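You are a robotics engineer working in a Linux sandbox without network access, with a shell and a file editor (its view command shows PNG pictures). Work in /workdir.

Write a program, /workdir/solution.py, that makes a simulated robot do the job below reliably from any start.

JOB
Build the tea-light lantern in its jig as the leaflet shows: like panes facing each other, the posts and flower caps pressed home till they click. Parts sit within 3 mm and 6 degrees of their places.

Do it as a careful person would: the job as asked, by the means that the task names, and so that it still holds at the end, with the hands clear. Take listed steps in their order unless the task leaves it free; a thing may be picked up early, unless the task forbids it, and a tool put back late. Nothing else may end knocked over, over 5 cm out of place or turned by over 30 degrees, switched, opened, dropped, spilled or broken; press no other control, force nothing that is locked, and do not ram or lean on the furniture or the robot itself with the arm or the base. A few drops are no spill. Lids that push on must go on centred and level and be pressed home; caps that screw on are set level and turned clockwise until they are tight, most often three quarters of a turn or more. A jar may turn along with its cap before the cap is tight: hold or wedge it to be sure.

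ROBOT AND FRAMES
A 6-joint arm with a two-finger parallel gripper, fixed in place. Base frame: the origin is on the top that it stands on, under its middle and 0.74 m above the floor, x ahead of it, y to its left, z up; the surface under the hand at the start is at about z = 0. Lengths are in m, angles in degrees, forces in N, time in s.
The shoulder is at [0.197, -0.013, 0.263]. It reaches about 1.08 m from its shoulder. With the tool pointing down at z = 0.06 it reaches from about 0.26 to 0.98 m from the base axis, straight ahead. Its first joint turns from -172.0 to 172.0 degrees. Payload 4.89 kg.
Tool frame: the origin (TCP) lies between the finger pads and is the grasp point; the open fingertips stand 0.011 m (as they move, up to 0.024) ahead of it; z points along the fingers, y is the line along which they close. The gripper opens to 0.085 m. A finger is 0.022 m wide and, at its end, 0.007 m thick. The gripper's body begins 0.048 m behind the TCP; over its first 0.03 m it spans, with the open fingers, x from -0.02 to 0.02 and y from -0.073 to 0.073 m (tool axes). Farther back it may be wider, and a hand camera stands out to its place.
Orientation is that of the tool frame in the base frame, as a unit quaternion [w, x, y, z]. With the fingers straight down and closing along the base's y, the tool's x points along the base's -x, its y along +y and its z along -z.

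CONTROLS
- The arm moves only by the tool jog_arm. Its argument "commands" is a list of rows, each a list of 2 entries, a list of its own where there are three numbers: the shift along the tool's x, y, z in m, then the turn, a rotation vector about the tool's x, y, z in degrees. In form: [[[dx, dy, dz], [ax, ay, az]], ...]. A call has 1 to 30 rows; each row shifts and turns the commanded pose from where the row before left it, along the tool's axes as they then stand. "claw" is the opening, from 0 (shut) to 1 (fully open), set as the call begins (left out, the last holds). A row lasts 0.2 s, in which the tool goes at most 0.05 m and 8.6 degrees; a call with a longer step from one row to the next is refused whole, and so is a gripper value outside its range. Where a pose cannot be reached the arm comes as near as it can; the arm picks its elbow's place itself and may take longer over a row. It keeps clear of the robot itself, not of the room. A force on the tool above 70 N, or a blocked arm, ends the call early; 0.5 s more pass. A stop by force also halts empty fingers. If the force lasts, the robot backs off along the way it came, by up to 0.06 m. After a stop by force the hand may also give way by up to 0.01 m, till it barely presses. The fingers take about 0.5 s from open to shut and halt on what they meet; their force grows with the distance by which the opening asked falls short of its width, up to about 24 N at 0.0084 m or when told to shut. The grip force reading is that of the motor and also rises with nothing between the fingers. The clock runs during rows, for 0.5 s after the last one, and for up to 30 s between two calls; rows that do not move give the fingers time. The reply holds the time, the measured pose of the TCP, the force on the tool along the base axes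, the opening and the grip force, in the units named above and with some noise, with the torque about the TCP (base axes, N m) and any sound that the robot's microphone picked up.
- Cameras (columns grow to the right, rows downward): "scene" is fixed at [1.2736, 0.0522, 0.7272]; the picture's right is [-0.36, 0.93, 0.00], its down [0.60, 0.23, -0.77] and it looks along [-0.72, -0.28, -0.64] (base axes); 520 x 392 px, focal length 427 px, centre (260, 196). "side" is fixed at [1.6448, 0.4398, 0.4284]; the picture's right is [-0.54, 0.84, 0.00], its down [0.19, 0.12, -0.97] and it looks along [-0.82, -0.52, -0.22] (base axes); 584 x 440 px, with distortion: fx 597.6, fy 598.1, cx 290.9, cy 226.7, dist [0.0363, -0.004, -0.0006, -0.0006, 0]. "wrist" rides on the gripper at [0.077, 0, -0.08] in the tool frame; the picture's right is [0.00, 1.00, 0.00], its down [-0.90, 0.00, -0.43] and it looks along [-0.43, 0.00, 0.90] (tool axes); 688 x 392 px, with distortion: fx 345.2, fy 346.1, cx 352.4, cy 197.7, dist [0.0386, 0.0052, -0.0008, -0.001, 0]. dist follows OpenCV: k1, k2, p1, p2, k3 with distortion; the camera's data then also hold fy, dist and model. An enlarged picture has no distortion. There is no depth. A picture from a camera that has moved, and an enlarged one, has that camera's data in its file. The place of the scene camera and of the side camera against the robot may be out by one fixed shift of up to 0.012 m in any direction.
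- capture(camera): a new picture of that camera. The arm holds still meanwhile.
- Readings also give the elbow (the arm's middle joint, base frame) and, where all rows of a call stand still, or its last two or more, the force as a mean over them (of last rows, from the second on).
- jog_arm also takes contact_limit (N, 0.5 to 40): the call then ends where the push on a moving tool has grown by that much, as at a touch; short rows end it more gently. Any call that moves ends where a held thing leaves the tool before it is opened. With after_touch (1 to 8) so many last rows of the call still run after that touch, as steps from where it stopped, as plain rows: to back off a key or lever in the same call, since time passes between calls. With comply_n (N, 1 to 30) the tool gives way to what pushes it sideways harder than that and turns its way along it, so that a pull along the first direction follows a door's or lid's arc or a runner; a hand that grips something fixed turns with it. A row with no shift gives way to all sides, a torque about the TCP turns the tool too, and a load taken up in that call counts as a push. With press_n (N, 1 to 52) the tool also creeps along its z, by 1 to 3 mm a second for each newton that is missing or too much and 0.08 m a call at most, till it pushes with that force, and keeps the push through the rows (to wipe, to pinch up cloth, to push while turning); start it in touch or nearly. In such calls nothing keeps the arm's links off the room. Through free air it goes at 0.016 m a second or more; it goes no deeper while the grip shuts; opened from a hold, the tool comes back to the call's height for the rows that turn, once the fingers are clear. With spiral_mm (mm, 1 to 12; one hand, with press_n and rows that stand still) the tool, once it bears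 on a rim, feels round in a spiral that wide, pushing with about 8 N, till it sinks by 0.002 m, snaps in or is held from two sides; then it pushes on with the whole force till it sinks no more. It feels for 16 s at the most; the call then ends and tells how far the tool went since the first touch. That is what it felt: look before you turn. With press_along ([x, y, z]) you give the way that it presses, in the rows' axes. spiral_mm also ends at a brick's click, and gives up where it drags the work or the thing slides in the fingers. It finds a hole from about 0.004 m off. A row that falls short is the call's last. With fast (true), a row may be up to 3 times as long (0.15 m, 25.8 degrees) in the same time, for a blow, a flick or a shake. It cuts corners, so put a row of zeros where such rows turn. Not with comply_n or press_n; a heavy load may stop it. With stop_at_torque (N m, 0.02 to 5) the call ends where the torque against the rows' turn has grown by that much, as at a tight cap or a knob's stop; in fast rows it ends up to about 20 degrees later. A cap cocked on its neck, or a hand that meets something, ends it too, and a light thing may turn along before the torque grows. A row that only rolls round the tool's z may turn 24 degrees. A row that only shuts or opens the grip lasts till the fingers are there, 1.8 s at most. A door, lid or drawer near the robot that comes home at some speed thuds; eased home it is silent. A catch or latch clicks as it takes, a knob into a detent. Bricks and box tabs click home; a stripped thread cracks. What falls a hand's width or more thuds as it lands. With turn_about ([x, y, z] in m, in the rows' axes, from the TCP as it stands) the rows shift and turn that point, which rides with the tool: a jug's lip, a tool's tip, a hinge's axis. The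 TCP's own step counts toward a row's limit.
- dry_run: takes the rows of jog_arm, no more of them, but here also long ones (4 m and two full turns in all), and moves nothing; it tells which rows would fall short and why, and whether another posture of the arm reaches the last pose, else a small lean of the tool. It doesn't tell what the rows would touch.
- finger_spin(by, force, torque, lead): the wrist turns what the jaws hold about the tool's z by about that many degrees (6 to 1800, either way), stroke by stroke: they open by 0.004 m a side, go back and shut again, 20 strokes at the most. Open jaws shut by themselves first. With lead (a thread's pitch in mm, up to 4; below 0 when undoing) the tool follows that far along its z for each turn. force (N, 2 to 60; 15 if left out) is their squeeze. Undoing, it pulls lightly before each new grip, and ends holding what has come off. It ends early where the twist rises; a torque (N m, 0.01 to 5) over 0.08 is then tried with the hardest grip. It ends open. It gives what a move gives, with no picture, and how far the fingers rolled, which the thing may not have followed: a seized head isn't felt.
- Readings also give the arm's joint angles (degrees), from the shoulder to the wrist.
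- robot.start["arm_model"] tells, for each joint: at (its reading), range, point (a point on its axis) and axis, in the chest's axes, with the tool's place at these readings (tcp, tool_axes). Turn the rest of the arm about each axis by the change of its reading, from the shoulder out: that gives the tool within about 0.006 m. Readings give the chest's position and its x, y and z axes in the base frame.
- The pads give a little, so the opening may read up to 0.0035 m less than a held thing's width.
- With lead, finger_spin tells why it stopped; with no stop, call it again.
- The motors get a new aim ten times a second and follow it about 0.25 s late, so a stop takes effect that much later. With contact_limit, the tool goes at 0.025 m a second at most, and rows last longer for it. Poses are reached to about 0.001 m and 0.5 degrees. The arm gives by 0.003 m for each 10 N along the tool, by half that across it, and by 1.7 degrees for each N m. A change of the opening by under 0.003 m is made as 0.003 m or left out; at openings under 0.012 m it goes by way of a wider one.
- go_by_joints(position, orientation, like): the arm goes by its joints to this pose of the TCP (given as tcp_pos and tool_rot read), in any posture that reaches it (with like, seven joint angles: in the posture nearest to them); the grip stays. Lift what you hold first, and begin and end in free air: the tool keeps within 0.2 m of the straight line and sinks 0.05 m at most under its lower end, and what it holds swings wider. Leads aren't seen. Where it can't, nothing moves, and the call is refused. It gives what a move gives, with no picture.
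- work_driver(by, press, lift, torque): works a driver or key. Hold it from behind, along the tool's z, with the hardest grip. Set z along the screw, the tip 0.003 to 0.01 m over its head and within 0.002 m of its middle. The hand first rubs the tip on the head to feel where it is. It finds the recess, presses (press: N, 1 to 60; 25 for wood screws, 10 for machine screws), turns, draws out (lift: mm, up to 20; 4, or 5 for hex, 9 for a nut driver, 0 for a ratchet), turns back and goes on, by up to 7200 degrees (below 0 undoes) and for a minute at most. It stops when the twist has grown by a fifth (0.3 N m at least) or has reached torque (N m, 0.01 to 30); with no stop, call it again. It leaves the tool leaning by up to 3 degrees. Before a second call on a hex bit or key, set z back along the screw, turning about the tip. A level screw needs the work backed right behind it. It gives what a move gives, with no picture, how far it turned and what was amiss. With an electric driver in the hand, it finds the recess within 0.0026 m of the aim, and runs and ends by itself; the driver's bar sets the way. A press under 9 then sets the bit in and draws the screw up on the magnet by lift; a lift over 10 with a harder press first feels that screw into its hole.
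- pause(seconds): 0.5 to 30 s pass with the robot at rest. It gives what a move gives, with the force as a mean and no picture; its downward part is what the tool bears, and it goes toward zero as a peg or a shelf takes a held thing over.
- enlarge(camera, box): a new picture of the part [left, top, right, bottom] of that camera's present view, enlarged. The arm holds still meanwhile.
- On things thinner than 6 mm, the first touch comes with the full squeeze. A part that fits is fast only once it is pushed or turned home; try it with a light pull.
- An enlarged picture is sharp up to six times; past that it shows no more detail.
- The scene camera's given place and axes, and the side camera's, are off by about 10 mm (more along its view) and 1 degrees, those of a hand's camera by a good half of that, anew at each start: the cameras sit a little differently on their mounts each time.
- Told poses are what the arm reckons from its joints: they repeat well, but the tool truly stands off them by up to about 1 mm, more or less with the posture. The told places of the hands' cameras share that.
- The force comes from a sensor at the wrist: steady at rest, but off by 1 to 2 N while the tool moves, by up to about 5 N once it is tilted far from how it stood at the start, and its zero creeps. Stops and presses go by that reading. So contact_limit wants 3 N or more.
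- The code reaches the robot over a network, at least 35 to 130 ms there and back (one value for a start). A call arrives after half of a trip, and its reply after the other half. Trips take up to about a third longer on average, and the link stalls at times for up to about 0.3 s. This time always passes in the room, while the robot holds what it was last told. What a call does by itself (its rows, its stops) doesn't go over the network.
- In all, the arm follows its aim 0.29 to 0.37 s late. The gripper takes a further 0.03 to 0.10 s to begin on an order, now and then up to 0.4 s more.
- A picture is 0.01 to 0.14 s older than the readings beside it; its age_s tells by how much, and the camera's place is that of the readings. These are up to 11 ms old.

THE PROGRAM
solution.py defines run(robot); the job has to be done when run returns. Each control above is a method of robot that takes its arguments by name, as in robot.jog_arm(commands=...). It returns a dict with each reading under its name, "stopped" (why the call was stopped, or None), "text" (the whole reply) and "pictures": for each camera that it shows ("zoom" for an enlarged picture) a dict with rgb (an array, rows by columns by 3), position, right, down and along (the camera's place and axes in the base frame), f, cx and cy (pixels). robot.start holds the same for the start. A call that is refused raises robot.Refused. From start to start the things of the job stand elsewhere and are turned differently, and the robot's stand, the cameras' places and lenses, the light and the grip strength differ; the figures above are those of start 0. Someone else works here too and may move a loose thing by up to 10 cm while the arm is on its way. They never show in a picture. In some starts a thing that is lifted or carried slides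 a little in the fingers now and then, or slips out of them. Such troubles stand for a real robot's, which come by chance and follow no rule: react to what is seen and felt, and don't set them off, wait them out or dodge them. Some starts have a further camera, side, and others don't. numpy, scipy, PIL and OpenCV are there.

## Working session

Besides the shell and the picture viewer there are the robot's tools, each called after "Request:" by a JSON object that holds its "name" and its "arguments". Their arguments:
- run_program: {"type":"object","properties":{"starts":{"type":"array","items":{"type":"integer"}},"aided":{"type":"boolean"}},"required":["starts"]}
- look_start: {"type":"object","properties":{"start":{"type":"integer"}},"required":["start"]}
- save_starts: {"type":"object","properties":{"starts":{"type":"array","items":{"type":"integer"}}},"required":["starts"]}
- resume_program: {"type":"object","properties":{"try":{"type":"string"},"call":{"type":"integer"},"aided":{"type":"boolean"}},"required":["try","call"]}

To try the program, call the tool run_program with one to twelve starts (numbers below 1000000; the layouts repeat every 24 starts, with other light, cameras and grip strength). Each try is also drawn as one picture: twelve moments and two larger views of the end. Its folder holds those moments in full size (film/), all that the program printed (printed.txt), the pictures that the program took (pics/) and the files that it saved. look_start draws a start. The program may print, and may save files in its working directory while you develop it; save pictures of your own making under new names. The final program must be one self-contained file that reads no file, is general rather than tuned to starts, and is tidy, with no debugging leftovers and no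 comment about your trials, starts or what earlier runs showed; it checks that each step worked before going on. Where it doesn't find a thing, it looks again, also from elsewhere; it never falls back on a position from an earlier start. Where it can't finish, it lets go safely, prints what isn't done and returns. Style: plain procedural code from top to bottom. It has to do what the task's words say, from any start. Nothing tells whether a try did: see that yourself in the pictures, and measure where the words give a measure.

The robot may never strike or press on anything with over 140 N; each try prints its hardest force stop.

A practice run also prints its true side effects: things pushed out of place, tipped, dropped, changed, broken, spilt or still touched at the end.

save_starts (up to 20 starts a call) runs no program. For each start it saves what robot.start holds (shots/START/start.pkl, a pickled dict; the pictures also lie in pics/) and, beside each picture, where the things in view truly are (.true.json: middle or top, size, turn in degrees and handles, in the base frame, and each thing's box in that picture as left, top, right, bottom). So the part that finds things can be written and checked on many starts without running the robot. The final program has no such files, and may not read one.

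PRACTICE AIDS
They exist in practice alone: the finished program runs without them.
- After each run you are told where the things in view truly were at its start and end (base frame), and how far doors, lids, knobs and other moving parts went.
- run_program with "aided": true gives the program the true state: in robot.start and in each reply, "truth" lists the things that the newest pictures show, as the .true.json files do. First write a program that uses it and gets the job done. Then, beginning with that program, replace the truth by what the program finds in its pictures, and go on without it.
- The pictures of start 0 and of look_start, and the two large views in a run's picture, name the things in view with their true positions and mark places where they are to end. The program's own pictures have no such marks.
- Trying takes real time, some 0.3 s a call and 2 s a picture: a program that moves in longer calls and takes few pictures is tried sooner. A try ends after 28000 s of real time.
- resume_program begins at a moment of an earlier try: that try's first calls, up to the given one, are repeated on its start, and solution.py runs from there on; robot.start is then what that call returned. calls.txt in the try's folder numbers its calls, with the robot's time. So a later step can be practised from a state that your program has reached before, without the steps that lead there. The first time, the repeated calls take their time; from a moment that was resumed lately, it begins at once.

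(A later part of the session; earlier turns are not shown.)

Request:
{"name": "run_program", "arguments": {"starts": [1001,1009,1043,1114,1079,1030,1092,1076,1067,1003,1105,1000], "aided": true}}

```text
start 1001: the program ran to its end; ended at 493 s after 339 calls; force stops 0; side effects: none; picture: runs/058_start1001/film.png
truly, at the start (base frame, m): brass cup middle [0.468, 0.32, 0.006], turned 84.0 degrees; pink tea light middle [0.669, 0.044, 0.008], turned -179.0 degrees; orange pane middle [0.543, 0.003, 0.054], turned -139.0 degrees; blue pane middle [0.456, -0.073, 0.054], turned -139.0 degrees; orange pane middle [0.494, -0.116, 0.054], turned -139.0 degrees; blue pane middle [0.581, -0.04, 0.054], turned -139.0 degrees; roof frame middle [0.789, 0.261, 0.011], turned -53.0 degrees; corner post middle [0.462, 0.071, 0.068], turned -128.0 degrees; corner post middle [0.428, 0.027, 0.068], turned -128.0 degrees; corner post middle [0.394, -0.016, 0.068], turned -128.0 degrees; corner post middle [0.36, -0.059, 0.068], turned -128.0 degrees; flower cap middle [0.805, 0.491, 0.026], turned -148.0 degrees; flower cap middle [0.832, 0.447, 0.026], turned -98.0 degrees; flower cap middle [0.859, 0.403, 0.026], turned -48.0 degrees; flower cap middle [0.886, 0.358, 0.026], turned 2.0 degrees; lantern foot middle [0.59, 0.187, 0.02], turned -135.0 degrees
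truly, at the end (base frame, m): brass cup middle [0.591, 0.187, 0.033], turned 68.0 degrees; pink tea light middle [0.591, 0.187, 0.037], turned -147.0 degrees; orange pane middle [0.557, 0.222, 0.075], turned -135.0 degrees; blue pane middle [0.557, 0.154, 0.075], turned -45.0 degrees; orange pane middle [0.625, 0.153, 0.075], turned -135.0 degrees; blue pane middle [0.626, 0.221, 0.075], turned -46.0 degrees; roof frame middle [0.592, 0.187, 0.136], turned -45.0 degrees; corner post middle [0.659, 0.187, 0.075], turned -135.0 degrees; corner post middle [0.591, 0.255, 0.075], turned -135.0 degrees; corner post middle [0.59, 0.12, 0.075], turned -136.0 degrees; corner post middle [0.523, 0.188, 0.075], turned -45.0 degrees; flower cap middle [0.524, 0.188, 0.144], turned -149.0 degrees; flower cap middle [0.592, 0.255, 0.144], turned -115.0 degrees; flower cap middle [0.66, 0.187, 0.144], turned -65.0 degrees; flower cap middle [0.591, 0.12, 0.144], turned -15.0 degrees; lantern foot middle [0.591, 0.187, 0.02], turned -135.0 degrees
The lantern is built.

start 1009: the program ran to its end; ended at 541 s after 341 calls; force stops 0; side effects: none; picture: runs/058_start1009/film.png
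truly, at the start (base frame, m): brass cup middle [0.801, -0.182, 0.006], turned 99.0 degrees; pink tea light middle [1.06, -0.291, 0.008], turned 101.0 degrees; orange pane middle [0.376, -0.398, 0.054], turned -173.0 degrees; blue pane middle [0.261, -0.411, 0.054], turned -173.0 degrees; orange pane middle [0.268, -0.468, 0.054], turned -173.0 degrees; blue pane middle [0.382, -0.454, 0.054], turned -173.0 degrees; roof frame middle [0.543, -0.082, 0.011], turned 176.0 degrees; corner post middle [0.402, -0.294, 0.068], turned -172.0 degrees; corner post middle [0.347, -0.302, 0.068], turned -172.0 degrees; corner post middle [0.293, -0.31, 0.068], turned -172.0 degrees; corner post middle [0.238, -0.318, 0.068], turned -172.0 degrees; flower cap middle [0.941, -0.238, 0.026], turned -180.0 degrees; flower cap middle [0.941, -0.29, 0.026], turned -130.0 degrees; flower cap middle [0.942, -0.342, 0.026], turned -80.0 degrees; flower cap middle [0.942, -0.394, 0.026], turned -30.0 degrees; lantern foot middle [0.55, -0.285, 0.02], turned 180.0 degrees
truly, at the end (base frame, m): brass cup middle [0.551, -0.285, 0.033], turned 82.0 degrees; pink tea light middle [0.55, -0.286, 0.037], turned 101.0 degrees; orange pane middle [0.551, -0.237, 0.075], turned 180.0 degrees; blue pane middle [0.502, -0.286, 0.075], turned -90.0 degrees; orange pane middle [0.551, -0.333, 0.075], turned 180.0 degrees; blue pane middle [0.598, -0.286, 0.075], turned -90.0 degrees; roof frame middle [0.551, -0.285, 0.136], turned 180.0 degrees; corner post middle [0.502, -0.333, 0.075], turned 180.0 degrees; corner post middle [0.598, -0.334, 0.075], turned 180.0 degrees; corner post middle [0.598, -0.238, 0.075], turned 180.0 degrees; corner post middle [0.503, -0.237, 0.075], turned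 -90.0 degrees; flower cap middle [0.503, -0.333, 0.144], turned 165.0 degrees; flower cap middle [0.599, -0.333, 0.144], turned -145.0 degrees; flower cap middle [0.503, -0.237, 0.144], turned -110.0 degrees; flower cap middle [0.599, -0.237, 0.144], turned -45.0 degrees; lantern foot middle [0.55, -0.286, 0.02], turned 180.0 degrees
The lantern is built.

start 1043: the program ran to its end; ended at 502 s after 337 calls; force stops 0; side effects: none; picture: runs/058_start1043/film.png
truly, at the start (base frame, m): brass cup middle [0.539, -0.423, 0.006], turned 175.0 degrees; pink tea light middle [0.712, -0.452, 0.008], turned -11.0 degrees; orange pane middle [0.337, -0.371, 0.054], turned 176.0 degrees; blue pane middle [0.222, -0.363, 0.054], turned 176.0 degrees; orange pane middle [0.218, -0.42, 0.054], turned 176.0 degrees; blue pane middle [0.333, -0.427, 0.054], turned 176.0 degrees; roof frame middle [0.677, -0.323, 0.011], turned 83.0 degrees; corner post middle [0.366, -0.232, 0.068], turned 151.0 degrees; corner post middle [0.318, -0.205, 0.068], turned 151.0 degrees; corner post middle [0.27, -0.178, 0.068], turned 151.0 degrees; corner post middle [0.222, -0.151, 0.068], turned 151.0 degrees; flower cap middle [0.882, -0.163, 0.026], turned -143.0 degrees; flower cap middle [0.913, -0.204, 0.026], turned -93.0 degrees; flower cap middle [0.945, -0.246, 0.026], turned -43.0 degrees; flower cap middle [0.976, -0.288, 0.026], turned 7.0 degrees; leaflet middle [0.56, -0.597, 0.133], turned -177.0 degrees
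truly, at the end (base frame, m): brass cup middle [0.5, -0.286, 0.033], turned 177.0 degrees; pink tea light middle [0.5, -0.286, 0.037], turned -28.0 degrees; orange pane middle [0.499, -0.333, 0.075], turned -180.0 degrees; blue pane middle [0.452, -0.285, 0.075], turned -90.0 degrees; orange pane middle [0.5, -0.237, 0.075], turned 180.0 degrees; blue pane middle [0.548, -0.285, 0.075], turned -90.0 degrees; roof frame middle [0.501, -0.285, 0.136], turned 90.0 degrees; corner post middle [0.452, -0.333, 0.075], turned -180.0 degrees; corner post middle [0.548, -0.333, 0.075], turned 180.0 degrees; corner post middle [0.548, -0.237, 0.075], turned -180.0 degrees; corner post middle [0.452, -0.237, 0.075], turned -180.0 degrees; flower cap middle [0.453, -0.333, 0.144], turned 179.0 degrees; flower cap middle [0.549, -0.333, 0.144], turned -115.0 degrees; flower cap middle [0.549, -0.237, 0.144], turned -81.0 degrees; flower cap middle [0.453, -0.237, 0.144], turned -15.0 degrees; lantern foot middle [0.5, -0.285, 0.02], turned 180.0 degrees
The lantern is built.

start 1114: the program ran to its end; ended at 500 s after 334 calls; force stops 0; side effects: none; picture: runs/058_start1114/film.png
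truly, at the start (base frame, m): brass cup middle [0.666, -0.038, 0.006], turned 130.0 degrees; pink tea light middle [0.634, -0.167, 0.008], turned 167.0 degrees; orange pane middle [0.38, -0.336, 0.054], turned 168.0 degrees; blue pane middle [0.267, -0.313, 0.054], turned 168.0 degrees; orange pane middle [0.256, -0.368, 0.054], turned 168.0 degrees; blue pane middle [0.368, -0.392, 0.054], turned 168.0 degrees; roof frame middle [0.733, -0.345, 0.011], turned 166.0 degrees; corner post middle [0.428, -0.09, 0.068], turned -155.0 degrees; corner post middle [0.378, -0.113, 0.068], turned -155.0 degrees; corner post middle [0.328, -0.135, 0.068], turned -155.0 degrees; corner post middle [0.278, -0.158, 0.068], turned -155.0 degrees; flower cap middle [0.872, -0.181, 0.026], turned -148.0 degrees; flower cap middle [0.899, -0.225, 0.026], turned -98.0 degrees; flower cap middle [0.927, -0.269, 0.026], turned -48.0 degrees; flower cap middle [0.955, -0.312, 0.026], turned 2.0 degrees; lantern foot middle [0.55, -0.285, 0.02], turned 180.0 degrees
truly, at the end (base frame, m): brass cup middle [0.551, -0.286, 0.033], turned 100.0 degrees; pink tea light middle [0.551, -0.285, 0.037], turned -177.0 degrees; orange pane middle [0.551, -0.333, 0.075], turned -180.0 degrees; blue pane middle [0.503, -0.284, 0.075], turned -90.0 degrees; orange pane middle [0.551, -0.237, 0.075], turned -180.0 degrees; blue pane middle [0.598, -0.285, 0.075], turned -90.0 degrees; roof frame middle [0.551, -0.285, 0.136], turned -180.0 degrees; corner post middle [0.599, -0.333, 0.075], turned -180.0 degrees; corner post middle [0.503, -0.333, 0.075], turned 180.0 degrees; corner post middle [0.599, -0.237, 0.075], turned -180.0 degrees; corner post middle [0.503, -0.237, 0.075], turned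 -90.0 degrees; flower cap middle [0.503, -0.333, 0.144], turned -179.0 degrees; flower cap middle [0.599, -0.333, 0.144], turned -130.0 degrees; flower cap middle [0.599, -0.237, 0.144], turned -65.0 degrees; flower cap middle [0.503, -0.237, 0.144], turned -15.0 degrees; lantern foot middle [0.551, -0.285, 0.02], turned 180.0 degrees
The lantern is built.

start 1079: the program ran to its end; ended at 516 s after 339 calls; force stops 0; side effects: none; picture: runs/058_start1079/film.png
truly, at the start (base frame, m): brass cup middle [0.389, 0.246, 0.006], turned 153.0 degrees; pink tea light middle [0.548, 0.31, 0.008], turned -149.0 degrees; orange pane middle [0.526, -0.04, 0.054], turned -159.0 degrees; blue pane middle [0.419, -0.082, 0.054], turned -159.0 degrees; orange pane middle [0.44, -0.135, 0.054], turned -159.0 degrees; blue pane middle [0.547, -0.093, 0.054], turned -159.0 degrees; roof frame middle [0.811, 0.291, 0.011], turned -125.0 degrees; corner post middle [0.384, 0.086, 0.068], turned -119.0 degrees; corner post middle [0.357, 0.038, 0.068], turned -119.0 degrees; corner post middle [0.331, -0.01, 0.068], turned -119.0 degrees; corner post middle [0.304, -0.058, 0.068], turned -119.0 degrees; flower cap middle [0.815, 0.608, 0.026], turned -171.0 degrees; flower cap middle [0.822, 0.556, 0.026], turned -121.0 degrees; flower cap middle [0.83, 0.505, 0.026], turned -71.0 degrees; flower cap middle [0.838, 0.453, 0.026], turned -21.0 degrees; pane stand middle [0.483, -0.088, 0.013], turned -159.0 degrees
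truly, at the end (base frame, m): brass cup middle [0.591, 0.188, 0.033], turned 136.0 degrees; pink tea light middle [0.591, 0.187, 0.037], turned -147.0 degrees; orange pane middle [0.625, 0.154, 0.075], turned -135.0 degrees; blue pane middle [0.558, 0.154, 0.075], turned -45.0 degrees; orange pane middle [0.558, 0.221, 0.075], turned -135.0 degrees; blue pane middle [0.626, 0.221, 0.075], turned -45.0 degrees; roof frame middle [0.592, 0.187, 0.136], turned -135.0 degrees; corner post middle [0.591, 0.12, 0.075], turned -135.0 degrees; corner post middle [0.659, 0.187, 0.075], turned -135.0 degrees; corner post middle [0.591, 0.255, 0.075], turned -46.0 degrees; corner post middle [0.523, 0.187, 0.075], turned -45.0 degrees; flower cap middle [0.524, 0.187, 0.144], turned -180.0 degrees; flower cap middle [0.592, 0.255, 0.144], turned -144.0 degrees; flower cap middle [0.66, 0.188, 0.144], turned -95.0 degrees; flower cap middle [0.592, 0.12, 0.144], turned -60.0 degrees; lantern foot middle [0.591, 0.187, 0.02], turned -135.0 degrees
The lantern is built.

start 1030: the program ran to its end; ended at 505 s after 342 calls; force stops 0; side effects: none; picture: runs/058_start1030/film.png
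truly, at the start (base frame, m): brass cup middle [0.437, -0.432, 0.006], turned 28.0 degrees; pink tea light middle [0.789, -0.108, 0.008], turned -111.0 degrees; orange pane middle [0.306, -0.341, 0.054], turned -169.0 degrees; blue pane middle [0.193, -0.363, 0.054], turned -169.0 degrees; orange pane middle [0.204, -0.419, 0.054], turned -169.0 degrees; blue pane middle [0.317, -0.397, 0.054], turned -169.0 degrees; roof frame middle [0.74, -0.249, 0.011], turned -170.0 degrees; corner post middle [0.438, -0.128, 0.068], turned -169.0 degrees; corner post middle [0.384, -0.139, 0.068], turned -169.0 degrees; corner post middle [0.33, -0.15, 0.068], turned -169.0 degrees; corner post middle [0.276, -0.161, 0.068], turned -169.0 degrees; flower cap middle [0.927, -0.192, 0.026], turned -142.0 degrees; flower cap middle [0.959, -0.233, 0.026], turned -92.0 degrees; flower cap middle [0.991, -0.275, 0.026], turned -42.0 degrees; flower cap middle [1.023, -0.316, 0.026], turned 8.0 degrees; lantern foot middle [0.55, -0.285, 0.02], turned 180.0 degrees
truly, at the end (base frame, m): brass cup middle [0.551, -0.285, 0.033], turned 44.0 degrees; pink tea light middle [0.551, -0.286, 0.037], turned -144.0 degrees; orange pane middle [0.551, -0.238, 0.075], turned -180.0 degrees; blue pane middle [0.503, -0.286, 0.075], turned -90.0 degrees; orange pane middle [0.551, -0.333, 0.075], turned -180.0 degrees; blue pane middle [0.598, -0.286, 0.075], turned -90.0 degrees; roof frame middle [0.551, -0.286, 0.136], turned -180.0 degrees; corner post middle [0.599, -0.333, 0.075], turned 180.0 degrees; corner post middle [0.503, -0.334, 0.075], turned -180.0 degrees; corner post middle [0.598, -0.237, 0.075], turned -180.0 degrees; corner post middle [0.502, -0.238, 0.075],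 turned -180.0 degrees; flower cap middle [0.503, -0.334, 0.144], turned -180.0 degrees; flower cap middle [0.599, -0.334, 0.144], turned -116.0 degrees; flower cap middle [0.599, -0.238, 0.144], turned -80.0 degrees; flower cap middle [0.503, -0.238, 0.144], turned -15.0 degrees; lantern foot middle [0.55, -0.285, 0.02], turned -180.0 degrees
The lantern is built.

start 1092: the program ran to its end; ended at 505 s after 335 calls; force stops 0; side effects: none; picture: runs/058_start1092/film.png
truly, at the start (base frame, m): brass cup middle [0.742, -0.228, 0.006], turned -164.0 degrees; pink tea light middle [0.513, -0.02, 0.008], turned 72.0 degrees; orange pane middle [0.721, -0.388, 0.054], turned -45.0 degrees; blue pane middle [0.803, -0.469, 0.054], turned -45.0 degrees; orange pane middle [0.843, -0.428, 0.054], turned -45.0 degrees; blue pane middle [0.761, -0.348, 0.054], turned -45.0 degrees; roof frame middle [0.393, -0.375, 0.011], turned -51.0 degrees; corner post middle [0.563, -0.456, 0.068], turned -51.0 degrees; corner post middle [0.598, -0.498, 0.068], turned -51.0 degrees; corner post middle [0.633, -0.54, 0.068], turned -51.0 degrees; corner post middle [0.668, -0.583, 0.068], turned -51.0 degrees; flower cap middle [0.369, 0.028, 0.026], turned -63.0 degrees; flower cap middle [0.416, 0.052, 0.026], turned -13.0 degrees; flower cap middle [0.462, 0.076, 0.026], turned 37.0 degrees; flower cap middle [0.508, 0.1, 0.026], turned 87.0 degrees; leaflet middle [0.878, -0.081, 0.133], turned -41.0 degrees
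truly, at the end (base frame, m): brass cup middle [0.592, -0.258, 0.033], turned -179.0 degrees; pink tea light middle [0.591, -0.258, 0.037], turned 74.0 degrees; orange pane middle [0.625, -0.224, 0.075], turned -45.0 degrees; blue pane middle [0.625, -0.292, 0.075], turned 45.0 degrees; orange pane middle [0.558, -0.292, 0.075], turned -45.0 degrees; blue pane middle [0.557, -0.225, 0.075], turned -135.0 degrees; roof frame middle [0.59, -0.258, 0.136], turned -45.0 degrees; corner post middle [0.591, -0.326, 0.075], turned -45.0 degrees; corner post middle [0.523, -0.258, 0.075], turned -45.0 degrees; corner post middle [0.591, -0.19, 0.075], turned -45.0 degrees; corner post middle [0.659, -0.258, 0.075], turned -45.0 degrees; flower cap middle [0.59, -0.326, 0.144], turned -90.0 degrees; flower cap middle [0.658, -0.258, 0.144], turned -9.0 degrees; flower cap middle [0.59, -0.19, 0.144], turned 41.0 degrees; flower cap middle [0.522, -0.258, 0.144], turned 60.0 degrees; lantern foot middle [0.591, -0.258, 0.02], turned -45.0 degrees
The lantern is built.

start 1076: the program ran to its end; ended at 528 s after 343 calls; force stops 0; side effects: none; picture: runs/058_start1076/film.png
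truly, at the start (base frame, m): brass cup middle [0.43, 0.313, 0.006], turned 99.0 degrees; pink tea light middle [0.689, 0.122, 0.008], turned 3.0 degrees; orange pane middle [0.482, 0.076, 0.054], turned -133.0 degrees; blue pane middle [0.404, -0.009, 0.054], turned -133.0 degrees; orange pane middle [0.446, -0.047, 0.054], turned -133.0 degrees; blue pane middle [0.524, 0.037, 0.054], turned -133.0 degrees; roof frame middle [0.835, 0.284, 0.011], turned -133.0 degrees; corner post middle [0.406, 0.176, 0.068], turned -157.0 degrees; corner post middle [0.355, 0.155, 0.068], turned -157.0 degrees; corner post middle [0.305, 0.134, 0.068], turned -157.0 degrees; corner post middle [0.254, 0.112, 0.068], turned -157.0 degrees; flower cap middle [0.725, 0.529, 0.026], turned -170.0 degrees; flower cap middle [0.733, 0.478, 0.026], turned -120.0 degrees; flower cap middle [0.742, 0.427, 0.026], turned -70.0 degrees; flower cap middle [0.751, 0.375, 0.026], turned -20.0 degrees; lantern foot middle [0.59, 0.187, 0.02], turned -135.0 degrees
truly, at the end (base frame, m): brass cup middle [0.591, 0.189, 0.033], turned 84.0 degrees; pink tea light middle [0.591, 0.189, 0.037], turned 4.0 degrees; orange pane middle [0.624, 0.154, 0.075], turned -135.0 degrees; blue pane middle [0.557, 0.154, 0.075], turned -45.0 degrees; orange pane middle [0.557, 0.222, 0.075], turned -135.0 degrees; blue pane middle [0.625, 0.222, 0.075], turned -45.0 degrees; roof frame middle [0.591, 0.189, 0.136], turned -135.0 degrees; corner post middle [0.591, 0.12, 0.075], turned -135.0 degrees; corner post middle [0.658, 0.188, 0.075], turned -135.0 degrees; corner post middle [0.591, 0.256, 0.075], turned -135.0 degrees; corner post middle [0.523, 0.188, 0.075], turned -135.0 degrees; flower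 cap middle [0.591, 0.121, 0.144], turned 150.0 degrees; flower cap middle [0.659, 0.188, 0.144], turned -159.0 degrees; flower cap middle [0.591, 0.256, 0.144], turned -110.0 degrees; flower cap middle [0.523, 0.189, 0.144], turned -30.0 degrees; lantern foot middle [0.591, 0.188, 0.02], turned -135.0 degrees
The lantern is built.

start 1067: the program ran to its end; ended at 530 s after 349 calls; force stops 0; side effects: none; picture: runs/058_start1067/film.png
truly, at the start (base frame, m): brass cup middle [0.539, -0.423, 0.006], turned 175.0 degrees; pink tea light middle [0.712, -0.452, 0.008], turned -11.0 degrees; orange pane middle [0.337, -0.371, 0.054], turned 176.0 degrees; blue pane middle [0.222, -0.363, 0.054], turned 176.0 degrees; orange pane middle [0.218, -0.42, 0.054], turned 176.0 degrees; blue pane middle [0.333, -0.427, 0.054], turned 176.0 degrees; roof frame middle [0.677, -0.323, 0.011], turned 83.0 degrees; corner post middle [0.366, -0.232, 0.068], turned 151.0 degrees; corner post middle [0.318, -0.205, 0.068], turned 151.0 degrees; corner post middle [0.27, -0.178, 0.068], turned 151.0 degrees; corner post middle [0.222, -0.151, 0.068], turned 151.0 degrees; flower cap middle [0.882, -0.163, 0.026], turned -143.0 degrees; flower cap middle [0.913, -0.204, 0.026], turned -93.0 degrees; flower cap middle [0.945, -0.246, 0.026], turned -43.0 degrees; flower cap middle [0.976, -0.288, 0.026], turned 7.0 degrees; pane stand middle [0.277, -0.395, 0.013], turned 176.0 degrees
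truly, at the end (base frame, m): brass cup middle [0.501, -0.285, 0.033], turned 179.0 degrees; pink tea light middle [0.501, -0.285, 0.037], turned 5.0 degrees; orange pane middle [0.5, -0.333, 0.075], turned 180.0 degrees; blue pane middle [0.452, -0.285, 0.075], turned -90.0 degrees; orange pane middle [0.501, -0.238, 0.075], turned -180.0 degrees; blue pane middle [0.548, -0.286, 0.075], turned -90.0 degrees; roof frame middle [0.501, -0.285, 0.136], turned 90.0 degrees; corner post middle [0.453, -0.333, 0.075], turned -180.0 degrees; corner post middle [0.549, -0.333, 0.075], turned -180.0 degrees; corner post middle [0.549, -0.237, 0.075], turned 180.0 degrees; corner post middle [0.453, -0.237, 0.075], turned 180.0 degrees; flower cap middle [0.453, -0.333, 0.144], turned 179.0 degrees; flower cap middle [0.549, -0.333, 0.144], turned -115.0 degrees; flower cap middle [0.549, -0.237, 0.144], turned -80.0 degrees; flower cap middle [0.453, -0.237, 0.144], turned -15.0 degrees; lantern foot middle [0.501, -0.285, 0.02], turned 180.0 degrees
The lantern is built.

start 1003: the program ran to its end; ended at 526 s after 341 calls; force stops 0; side effects: none; picture: runs/058_start1003/film.png
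truly, at the start (base frame, m): brass cup middle [0.541, 0.485, 0.006], turned -15.0 degrees; pink tea light middle [0.708, 0.445, 0.008], turned 95.0 degrees; orange pane middle [0.462, -0.024, 0.054], turned -125.0 degrees; blue pane middle [0.396, -0.118, 0.054], turned -125.0 degrees; orange pane middle [0.442, -0.151, 0.054], turned -125.0 degrees; blue pane middle [0.508, -0.057, 0.054], turned -125.0 degrees; roof frame middle [0.785, 0.331, 0.011], turned 73.0 degrees; corner post middle [0.383, 0.152, 0.068], turned -117.0 degrees; corner post middle [0.358, 0.103, 0.068], turned -117.0 degrees; corner post middle [0.333, 0.054, 0.068], turned -117.0 degrees; corner post middle [0.308, 0.005, 0.068], turned -117.0 degrees; flower cap middle [0.831, 0.501, 0.026], turned -139.0 degrees; flower cap middle [0.865, 0.461, 0.026], turned -89.0 degrees; flower cap middle [0.899, 0.422, 0.026], turned -39.0 degrees; flower cap middle [0.933, 0.383, 0.026], turned 11.0 degrees; post stand middle [0.345, 0.078, 0.01], turned -117.0 degrees
truly, at the end (base frame, m): brass cup middle [0.59, 0.187, 0.033], turned -44.0 degrees; pink tea light middle [0.591, 0.188, 0.037], turned 65.0 degrees; orange pane middle [0.624, 0.153, 0.075], turned -135.0 degrees; blue pane middle [0.556, 0.153, 0.075], turned -45.0 degrees; orange pane middle [0.556, 0.221, 0.075], turned -135.0 degrees; blue pane middle [0.624, 0.221, 0.075], turned -45.0 degrees; roof frame middle [0.59, 0.188, 0.136], turned 45.0 degrees; corner post middle [0.59, 0.119, 0.075], turned -135.0 degrees; corner post middle [0.659, 0.187, 0.075], turned -135.0 degrees; corner post middle [0.591, 0.255, 0.075], turned -136.0 degrees; corner post middle [0.523, 0.187, 0.075], turned -45.0 degrees; flower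 cap middle [0.59, 0.12, 0.144], turned -166.0 degrees; flower cap middle [0.658, 0.187, 0.144], turned -115.0 degrees; flower cap middle [0.523, 0.188, 0.144], turned -78.0 degrees; flower cap middle [0.591, 0.256, 0.144], turned -15.0 degrees; lantern foot middle [0.591, 0.187, 0.02], turned -135.0 degrees
The lantern is built.

start 1105: the program ran to its end; ended at 517 s after 339 calls; force stops 0; side effects: none; picture: runs/058_start1105/film.png
truly, at the start (base frame, m): brass cup middle [0.801, -0.182, 0.006], turned 99.0 degrees; pink tea light middle [1.06, -0.29, 0.008], turned 101.0 degrees; orange pane middle [0.376, -0.397, 0.054], turned -173.0 degrees; blue pane middle [0.262, -0.411, 0.054], turned -173.0 degrees; orange pane middle [0.268, -0.468, 0.054], turned -173.0 degrees; blue pane middle [0.382, -0.454, 0.054], turned -173.0 degrees; roof frame middle [0.543, -0.081, 0.011], turned 176.0 degrees; corner post middle [0.402, -0.294, 0.068], turned -172.0 degrees; corner post middle [0.347, -0.302, 0.068], turned -172.0 degrees; corner post middle [0.293, -0.31, 0.068], turned -172.0 degrees; corner post middle [0.239, -0.317, 0.068], turned -172.0 degrees; flower cap middle [0.941, -0.238, 0.026], turned -180.0 degrees; flower cap middle [0.941, -0.29, 0.026], turned -130.0 degrees; flower cap middle [0.942, -0.342, 0.026], turned -80.0 degrees; flower cap middle [0.942, -0.394, 0.026], turned -30.0 degrees; lantern foot middle [0.55, -0.285, 0.02], turned 180.0 degrees
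truly, at the end (base frame, m): brass cup middle [0.55, -0.286, 0.033], turned 84.0 degrees; pink tea light middle [0.551, -0.285, 0.037], turned 101.0 degrees; orange pane middle [0.551, -0.238, 0.075], turned -180.0 degrees; blue pane middle [0.503, -0.286, 0.075], turned -90.0 degrees; orange pane middle [0.551, -0.334, 0.075], turned 180.0 degrees; blue pane middle [0.598, -0.286, 0.075], turned -90.0 degrees; roof frame middle [0.551, -0.286, 0.136], turned -180.0 degrees; corner post middle [0.503, -0.334, 0.075], turned 180.0 degrees; corner post middle [0.599, -0.334, 0.075], turned -180.0 degrees; corner post middle [0.599, -0.238, 0.075], turned -180.0 degrees; corner post middle [0.503, -0.238, 0.075], turned -90.0 degrees; flower cap middle [0.503, -0.334, 0.144], turned 149.0 degrees; flower cap middle [0.599, -0.334, 0.144], turned -144.0 degrees; flower cap middle [0.503, -0.238, 0.144], turned -110.0 degrees; flower cap middle [0.599, -0.238, 0.144], turned -44.0 degrees; lantern foot middle [0.551, -0.286, 0.02], turned -180.0 degrees
The lantern is built.

start 1000: the program ran to its end; ended at 515 s after 337 calls; force stops 0; side effects: none; picture: runs/058_start1000/film.png
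truly, at the start (base frame, m): brass cup middle [0.525, 0.437, 0.006], turned 87.0 degrees; pink tea light middle [0.834, 0.643, 0.008], turned 172.0 degrees; orange pane middle [0.437, 0.021, 0.054], turned -152.0 degrees; blue pane middle [0.336, -0.034, 0.054], turned -152.0 degrees; orange pane middle [0.363, -0.084, 0.054], turned -152.0 degrees; blue pane middle [0.464, -0.029, 0.054], turned -152.0 degrees; roof frame middle [0.859, 0.267, 0.011], turned -145.0 degrees; corner post middle [0.346, 0.306, 0.068], turned -115.0 degrees; corner post middle [0.323, 0.256, 0.068], turned -115.0 degrees; corner post middle [0.3, 0.206, 0.068], turned -115.0 degrees; corner post middle [0.277, 0.156, 0.068], turned -115.0 degrees; flower cap middle [0.625, 0.558, 0.026], turned -118.0 degrees; flower cap middle [0.671, 0.534, 0.026], turned -68.0 degrees; flower cap middle [0.717, 0.509, 0.026], turned -18.0 degrees; flower cap middle [0.763, 0.484, 0.026], turned 32.0 degrees; lantern foot middle [0.555, 0.223, 0.02], turned -135.0 degrees
truly, at the end (base frame, m): brass cup middle [0.555, 0.223, 0.033], turned 73.0 degrees; pink tea light middle [0.556, 0.223, 0.037], turned -171.0 degrees; orange pane middle [0.59, 0.189, 0.075], turned -135.0 degrees; blue pane middle [0.522, 0.188, 0.075], turned -44.0 degrees; orange pane middle [0.521, 0.257, 0.075], turned -135.0 degrees; blue pane middle [0.589, 0.257, 0.075], turned -45.0 degrees; roof frame middle [0.555, 0.222, 0.136], turned -135.0 degrees; corner post middle [0.556, 0.155, 0.075], turned -135.0 degrees; corner post middle [0.623, 0.223, 0.075], turned -134.0 degrees; corner post middle [0.555, 0.29, 0.075], turned -135.0 degrees; corner post middle [0.487, 0.222, 0.075], turned -134.0 degrees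; flower cap middle [0.555, 0.155, 0.144], turned -150.0 degrees; flower cap middle [0.554, 0.29, 0.144], turned -99.0 degrees; flower cap middle [0.487, 0.222, 0.144], turned -20.0 degrees; flower cap middle [0.622, 0.223, 0.144], turned 15.0 degrees; lantern foot middle [0.555, 0.223, 0.02], turned -135.0 degrees
The lantern is built.
```

```bash
cd /workdir && python3 rep.py 58 | cut -c1-150 | head -90
```

```text
== 058_start1000
tea   80 #18 approach [-1.2,0.2,0.0] [0.0,0.0,0.0] 0.73 | true-est [2.9,-0.8,0.0] t0
pane  348 #62 measure_load [-0.1,0.1,-4.0] [0.1,0.2,-0.1] 0.97 | true-est [-0.0,0.1,3.8] t0
roof  377 #68 measure_lantern [-1.1,1.1,0.0] [0.0,0.0,1.1] 0.13 
cap  466 #82 measure_load [0.0,0.1,-0.4] [1.6,0.7,0.0] 1.00 | true-est [0.3,-0.1,0.0] t2
cap  512 >> The lantern is built.
== 058_start1001
tea   84 #19 measure_load [-0.5,-0.2,-5.1] [0.0,0.2,-0.0] 1.00 | true-est [-0.4,0.1,0.7] t0
post  151 set_in spiral True [0.5,0.8,1.2] 114.1 [-0.6,0.2,1.4]
pane  251 set_in touch True [-0.9,0.6,3.8] 115.0 [-0.1,0.8,0.6]
roof  360 #69 measure_lantern [0.2,0.2,0.0] [0.0,0.0,0.0] 0.14 
cap  416 #78 measure_load [0.0,-0.1,-0.2] [-1.7,0.8,-0.0] 0.97 | true-est [0.9,-0.2,0.3] t2
cap  491 >> The lantern is built.
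== 058_start1003
tea   94 set_in touch True [-0.4,0.1,5.0] 61.1 [0.2,-0.4,2.6]
post  117 #25 measure_load [0.0,0.0,0.0] [0.1,-1.6,-0.0] 0.75 | true-est [-0.5,-0.1,-0.0] t1
post  158 set_in spiral True [0.0,0.7,1.1] 112.1 [0.2,-0.1,2.7]
post  233 set_in spiral True [0.6,0.2,-0.1] 114.8 [0.5,-0.9,0.4]
pane  324 #58 measure_load [-0.1,-0.1,-20.0] [-0.0,0.2,0.0] 0.69 | true-est [0.4,0.0,-0.1] t0
roof  384 #68 measure_load [0.0,-0.1,-6.6] [-1.2,0.1,0.1] 0.68 | true-est [0.1,-0.1,0.4] t2
roof  384 #69 measure_lantern [-0.4,-0.0,0.0] [0.0,0.0,0.1] 0.13 
cap  411 #73 measure_load [0.0,-0.1,0.5] [-1.9,0.3,-0.0] 1.00 | true-est [0.8,0.1,-0.3] t1
cap  433 #77 approach [4.1,3.8,0.0] [0.0,0.0,0.0] 1.00 | true-est [0.6,0.1,-0.0] t0
cap  443 #79 measure_lantern [-1.3,-0.0,0.0] [0.0,0.0,0.1] 0.64 
cap  524 >> The lantern is built.
== 058_start1009
tea   109 set_in touch True [0.2,0.6,5.1] 62.9 [-1.2,1.0,3.7]
roof  393 #70 measure_lantern [0.1,0.0,0.0] [0.0,0.0,0.0] 0.14 
cap  420 #74 measure_load [0.0,-0.1,-0.3] [2.5,-0.3,-0.0] 0.85 | true-est [-0.5,-0.6,0.3] t2
cap  454 #79 measure_load [-0.0,-0.2,-0.2] [2.1,-0.0,0.0] 0.70 | true-est [-2.0,0.4,0.5] t2
cap  538 >> The lantern is built.
== 058_start1030
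tea   90 set_in touch True [-0.6,-0.1,5.6] 61.2 [0.7,-0.6,0.8]
post  124 set_in spiral True [-0.9,0.8,0.2] 112.5 [0.6,0.3,1.4]
post  191 set_in spiral True [-1.1,-0.7,1.9] 112.3 [0.9,-0.5,1.4]
pane  340 #64 measure_load [0.1,-0.1,3.5] [-0.0,-0.2,0.1] 0.84 | true-est [0.7,0.3,-3.2] t0
roof  369 #70 measure_lantern [0.1,-0.1,0.0] [0.0,0.0,-0.3] 0.15 
cap  456 #84 measure_load [-0.0,-0.2,0.1] [-1.6,-0.6,-0.0] 0.72 | true-est [-0.8,0.0,-0.5] t2
cap  503 >> The lantern is built.
== 058_start1043
tea   88 set_in touch True [-0.9,0.3,5.0] 61.0 [1.0,-0.4,1.1]
post  177 #36 measure_load [0.3,0.2,0.7] [-0.2,0.2,0.1] 0.42 | true-est [-0.2,0.2,-0.3] t0
roof  359 #69 measure_lantern [0.6,-0.2,0.0] [0.0,0.0,-0.0] 0.16 
cap  418 #78 measure_load [-0.0,0.1,-0.1] [-1.9,0.4,-0.0] 1.00 | true-est [0.7,0.3,-0.4] t2
cap  484 #88 measure_load [-0.0,0.2,0.5] [-1.6,-0.7,-0.0] 1.00 | true-est [-0.4,0.4,-0.8] t2
cap  500 >> The lantern is built.
== 058_start1067
  42 #10 look pane 0.43 d113
  50 #12 look pane 0.58 d185,post 0.56 d48
tea   102 set_in touch True [-0.3,0.7,4.5] 60.8 [0.0,0.0,1.5]
post  213 set_in spiral False [-1.3,-1.1,-2.5] 111.9 [-1.3,-0.5,8.6]
roof  390 #72 measure_lantern [-0.1,-0.2,0.0] [0.0,0.0,-0.1] 0.16 
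cap  528 >> The lantern is built.
== 058_start1076
tea   90 set_in touch True [-0.8,-0.5,5.5] 61.2 [0.5,-0.3,1.0]
post  125 set_in spiral True [-1.2,-0.4,0.8] 112.2 [-0.2,-0.4,1.4]
roof  368 #67 approach [5.7,-0.9,0.0] [0.0,0.0,3.6] 0.07 | true-est [-94.2,-34.4,0.5] t0
roof  387 #71 measure_lantern [-0.3,0.1,0.0] [0.0,0.0,-0.0] 0.13 
cap  478 #85 measure_load [0.0,-0.0,-0.3] [1.9,0.3,-0.0] 1.00 | true-est [-0.4,0.2,0.2] t2
cap  525 >> The lantern is built.
== 058_start1079
tea   95 set_in touch True [0.1,0.4,4.6] 60.8 [0.9,0.3,1.1]
roof  376 #70 measure_lantern [0.3,-0.1,0.0] [0.0,0.0,-0.2] 0.16 
cap  402 #74 measure_load [0.0,0.0,0.5] [-2.7,0.3,-0.0] 1.00 | true-est [0.4,-0.9,-0.7] t3
cap  434 #79 measure_load [0.0,-0.1,0.3] [1.5,0.5,0.0] 1.00 | true-est [0.0,0.1,0.2] t2
cap  513 >> The lantern is built.
== 058_start1092
cup  60 #14 measure_load [1.0,0.2,-0.5] [-0.8,2.2,0.0] 0.61 | true-est [-2.1,-0.4,0.1] t0
tea   90 set_in touch True [0.4,-0.0,4.5] 60.9 [-0.1,0.4,1.6]
roof  366 #69 measure_lantern [-0.0,0.1,0.0] [0.0,0.0,0.0] 0.17 
cap  503 >> The lantern is built.
== 058_start1105
tea   98 set_in touch True [-0.0,0.3,4.6] 62.5 [-0.2,-1.7,1.1]
roof  376 #68 measure_lantern [-0.9,-0.9,0.0] [0.0,0.0,-0.6] 0.12 
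cap  467 #82 measure_load [0.0,0.1,0.7] [-1.8,-0.4,0.0] 0.75 | true-est [-0.7,0.0,-0.4] t2
cap  499 #87 measure_load [0.0,-0.0,1.1] [-1.4,-0.0,-0.0] 0.97 | true-est [0.2,0.3,-0.8] t1
cap  515 >> The lantern is built.
== 058_start1114
tea   85 set_in touch True [-0.5,0.4,5.6] 60.8 [0.4,-0.5,1.1]
post  108 #23 measure_load [-0.0,-0.1,0.9] [0.1,1.9,0.0] 0.62 | true-est [1.1,-0.5,0.5] t0
post  108 #24 measure_load [0.0,-0.0,0.0] [0.0,-2.1,0.0] 0.70 | true-est [-0.1,-0.5,0.4] t0
roof  360 #68 measure_lantern [0.6,-0.3,0.0] [0.0,0.0,-0.2] 0.18 
cap  483 #87 measure_load [-0.0,0.2,0.2] [-1.5,-0.2,-0.0] 0.97 | true-est [0.1,0.1,-0.2] t1
cap  498 >> The lantern is built.
```

```bash
cd /workdir && grep -B8 -A8 -m1 "spiral" runs/058_start1030/out.txt | cut -c1-160; grep -B6 -A6 -m1 "spiral" runs/058_start1067/out.txt | cut -c1-160; for r in 044 045 046 058; do echo $r $(cat runs/${r}_start*/out.txt | grep -c "set_in spiral") $(ls -d runs/${r}_start* | wc -l); done
```

```text
  102   #24 approach [-0.1, -2.0, 0.0] [0.0, 0.0, -0.6] 0.70 | true-est [-0.4, -0.8, 0.5] t0
  113   #25 measure_load [0.1, -0.5, -0.6] [0.2, 0.4, 0.1] 0.70 | true-est [-0.5, -0.2, 1.0] t1
  113   #26 measure_load [0.0, 0.0, 0.0] [0.1, -0.0, 0.0] 0.80 | true-est [-0.5, -0.2, 1.0] t1
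  113   #27 measure_lantern [0.2, 0.6, 0.0] [0.0, 0.0, 0.0] 0.72 
  117    set_in touch True [0.1, 0.6, 10.4] 122.7 [0.6, 0.1, -0.2]
  118    set_in 8 False [-0.2, 0.8, 10.4] 122.7 [0.2, 1.8, 7.1]
  120    set_in 8 False [-0.2, 1.1, 10.4] 122.7 [-0.9, 2.2, 9.6]
  124   ! None stopped in row 4: it sank and bears again, or is held from t [0.5028, -0.3344, 0.1125]
  124    set_in spiral True [-0.9, 0.8, 0.2] 112.5 [0.6, 0.3, 1.4]
  128   #28 is_seated [-0.8, -0.1, 0.0] [0.0, 0.0, -0.0] 0.73 
  132    press_home touch True  159.3 [0.3, 0.0, 0.7]
  133   ! snap  [0.5026, -0.3356, 0.1579]
  133    press_home 20 False  157.9 [-1.5, 2.2, 17.6]
  134 post 
  137   #29 look post 0.81 d1
  137   grip [ 437. -130.] tilt 0.0 low 0.061 roll 130 stretch 0.288 room [62. 80. 82.]
  139   #30 approach [-0.6, -1.0, 0.0] [0.0, 0.0, -0.4] 0.69 | true-est [-0.6, -0.8, 0.5] t0
  189   #39 measure_load [0.1, 0.2, -1.2] [-0.2, -0.0, 0.1] 0.69 | true-est [-0.6, -0.8, 1.0] t0
  189   #40 measure_load [-0.0, 0.0, 0.0] [-0.1, -0.0, 0.0] 0.90 | true-est [-0.6, -0.8, 1.0] t0
  189   #41 measure_lantern [0.4, -0.0, 0.0] [0.0, 0.0, -0.0] 0.73 
  192    set_in touch True [-0.3, 0.7, 9.7] 124.1 [0.9, 0.1, 1.0]
  194    set_in 8 False [-0.4, 0.7, 9.5] 123.9 [0.2, -0.6, 7.7]
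  196    set_in 8 False [0.3, -0.2, 6.5] 120.9 [0.4, -0.5, -0.1]
  213    set_in spiral False [-1.3, -1.1, -2.5] 111.9 [-1.3, -0.5, 8.6]
  218   #42 is_seated [-0.0, 0.7, 0.0] [0.0, 0.0, 0.0] 0.87 
  222    press_home touch True  159.3 [0.1, -0.6, 1.0]
  223   ! snap  [0.5497, -0.2377, 0.1576]
  223    press_home 20 False  157.6 [-2.2, 2.6, 19.4]
  224 post 
  227   #43 look post 0.83 d2
044 3 2
045 0 1
046 9 12
058 7 12cat: 'runs/045_start*/out.txt': No such file or directory
```

```bash
cd /workdir && cat src/[0-9]*.py > solution.py && cp solution.py final_c.py && cp solution.py /tmp/all.py && python3 eq.py; python3 -m py_compile solution.py; awk 'length>120' solution.py | wc -l; wc -l solution.py; diff final_b.py solution.py; grep -n "open(\|pickle\|truth\|import " solution.py
```

```text
[]
cup True True True; tea light True True True; post True True True; post True True True; post True True True; post True True True; pane True True True; pane True True True; pane True True True; pane True True True; roof frame True True True; cap True True True; cap True True True; cap True True True; cap True True True; 
unused globals ['run']
0
1410 solution.py
375a376,386
> def table_colour(camera, shade):
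>     """The table's colour in a picture. The wall and the fingers may look greenish too, but less so."""
>     if camera not in now["table"]:
>         neutral = shade[np.abs(shade[..., 1]) < 0.18]
>         now["table"][camera] = np.median(neutral[neutral[:, 0] < np.percentile(neutral[:, 0], 10) + 0.12], 0)
>     table = np.all(np.abs(shade - now["table"][camera])[..., :2] < 0.1, -1)
>     if table.mean() > 0.02:
>         now["table"][camera] = np.median(shade[table], 0)
>     return now["table"][camera]
> 
> 
381,384c392
<         table = (shade[..., 0] < -0.12) & (np.abs(shade[..., 1]) < 0.18)
<         if table.mean() > 0.02:
<             now["table"] = np.median(shade[table], 0)
<         shade -= now.get("table", (-0.3, 0.0, 4.9))
---
>         shade -= table_colour("wrist" if "tool" in view else "scene", shade)
738a747,750
> def walls_known():
>     return "foot" in known and "leaflet" in known
> 
> 
742c754
<     if "foot" in known and "leaflet" in known:
---
>     if walls_known():
875c887,888
<     """Go to a pose through free air and come to rest there. If something is in the way, what was seen is in doubt."""
---
>     """Go to a pose through free air, warily while the walls are not known, and come to rest there.
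>     If something is in the way, what was seen is in doubt."""
879c892,893
<     if move(*way, rest=4, opening=opening) or gap(goal, now["at"]) > 0.012:
---
>     wariness = {} if walls_known() else {"contact_limit": 12}
>     if move(*way, rest=4, opening=opening, **wariness) or gap(goal, now["at"]) > 0.012:
894c908
<     others = [other for other in STANDS if other != name and other in seen_in and other in known]
---
>     others = [other for other in STANDS if other != name and other in seen_in]
929,930c943,945
< def look_at(name, target, distance):
<     """Look down on a point for a thing, and note the other things that show well. Tells if it was found."""
---
> def look_at(name, target, distance, anywhere=False):
>     """Look down on a point for a thing, near its believed place or anywhere in view, and note the
>     other things that show well. Tells if it was found."""
938c953,954
<         region = (known[other][:2, 3], 0.14) if other in known else (target, 0.5)
---
>         believed = other in known and not (anywhere and other == name)
>         region = (known[other][:2, 3], 0.14) if believed else (target, 0.5)
949,957c965,974
<     shows it, else from places all over the table."""
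<     distance, centre = (0.55, (0, 0.06, 0.12)) if name == "leaflet" else (0.38, (0, 0, 0.03))
<     for _ in range(2):
<         if name in known or guess(name):
<             if look_at(name, carry(known[name], centre), distance):
<                 return
<             del known[name]
<     for radius, bearing in grid([0.5, 0.8], [0, -35, -70, 35]):
<         if look_at(name, radius * spin(bearing)[:3, 0], 0.5) and look_at(name, carry(known[name], centre), distance):
---
>     shows it, else from places all over the table. For the leaflet, the scene camera's word will do."""
>     def look_closely():
>         distance, centre = (0.55, (0, 0.06, 0.12)) if name == "leaflet" else (0.38, (0, 0, 0.03))
>         return look_at(name, carry(known[name], centre), distance)
> 
>     if name in known and look_closely():
>         return
>     spots = [radius * spin(bearing)[:3, 0] for radius, bearing in grid([0.5, 0.8], [0, -35, -70, 35])]
>     if guess(name):
>         if name == "leaflet":
959,960c976,978
<         known.pop(name, None)
<     raise Trouble(f"the {name} was not found")
---
>         spots.insert(0, known[name][:3, 3])
>     if not any(look_at(name, spot, 0.5, anywhere=True) and look_closely() for spot in spots):
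>         raise Trouble(f"the {name} was not found")
1375c1393
<     now.update(robot=robot, load=None, mount=np.eye(4))
---
>     now.update(robot=robot, load=None, mount=np.eye(4), table={})
6:import cv2
7:import numpy as np
8:from scipy.ndimage import gaussian_filter1d
9:from scipy.optimize import least_squares
10:from scipy.spatial.transform import Rotation
```

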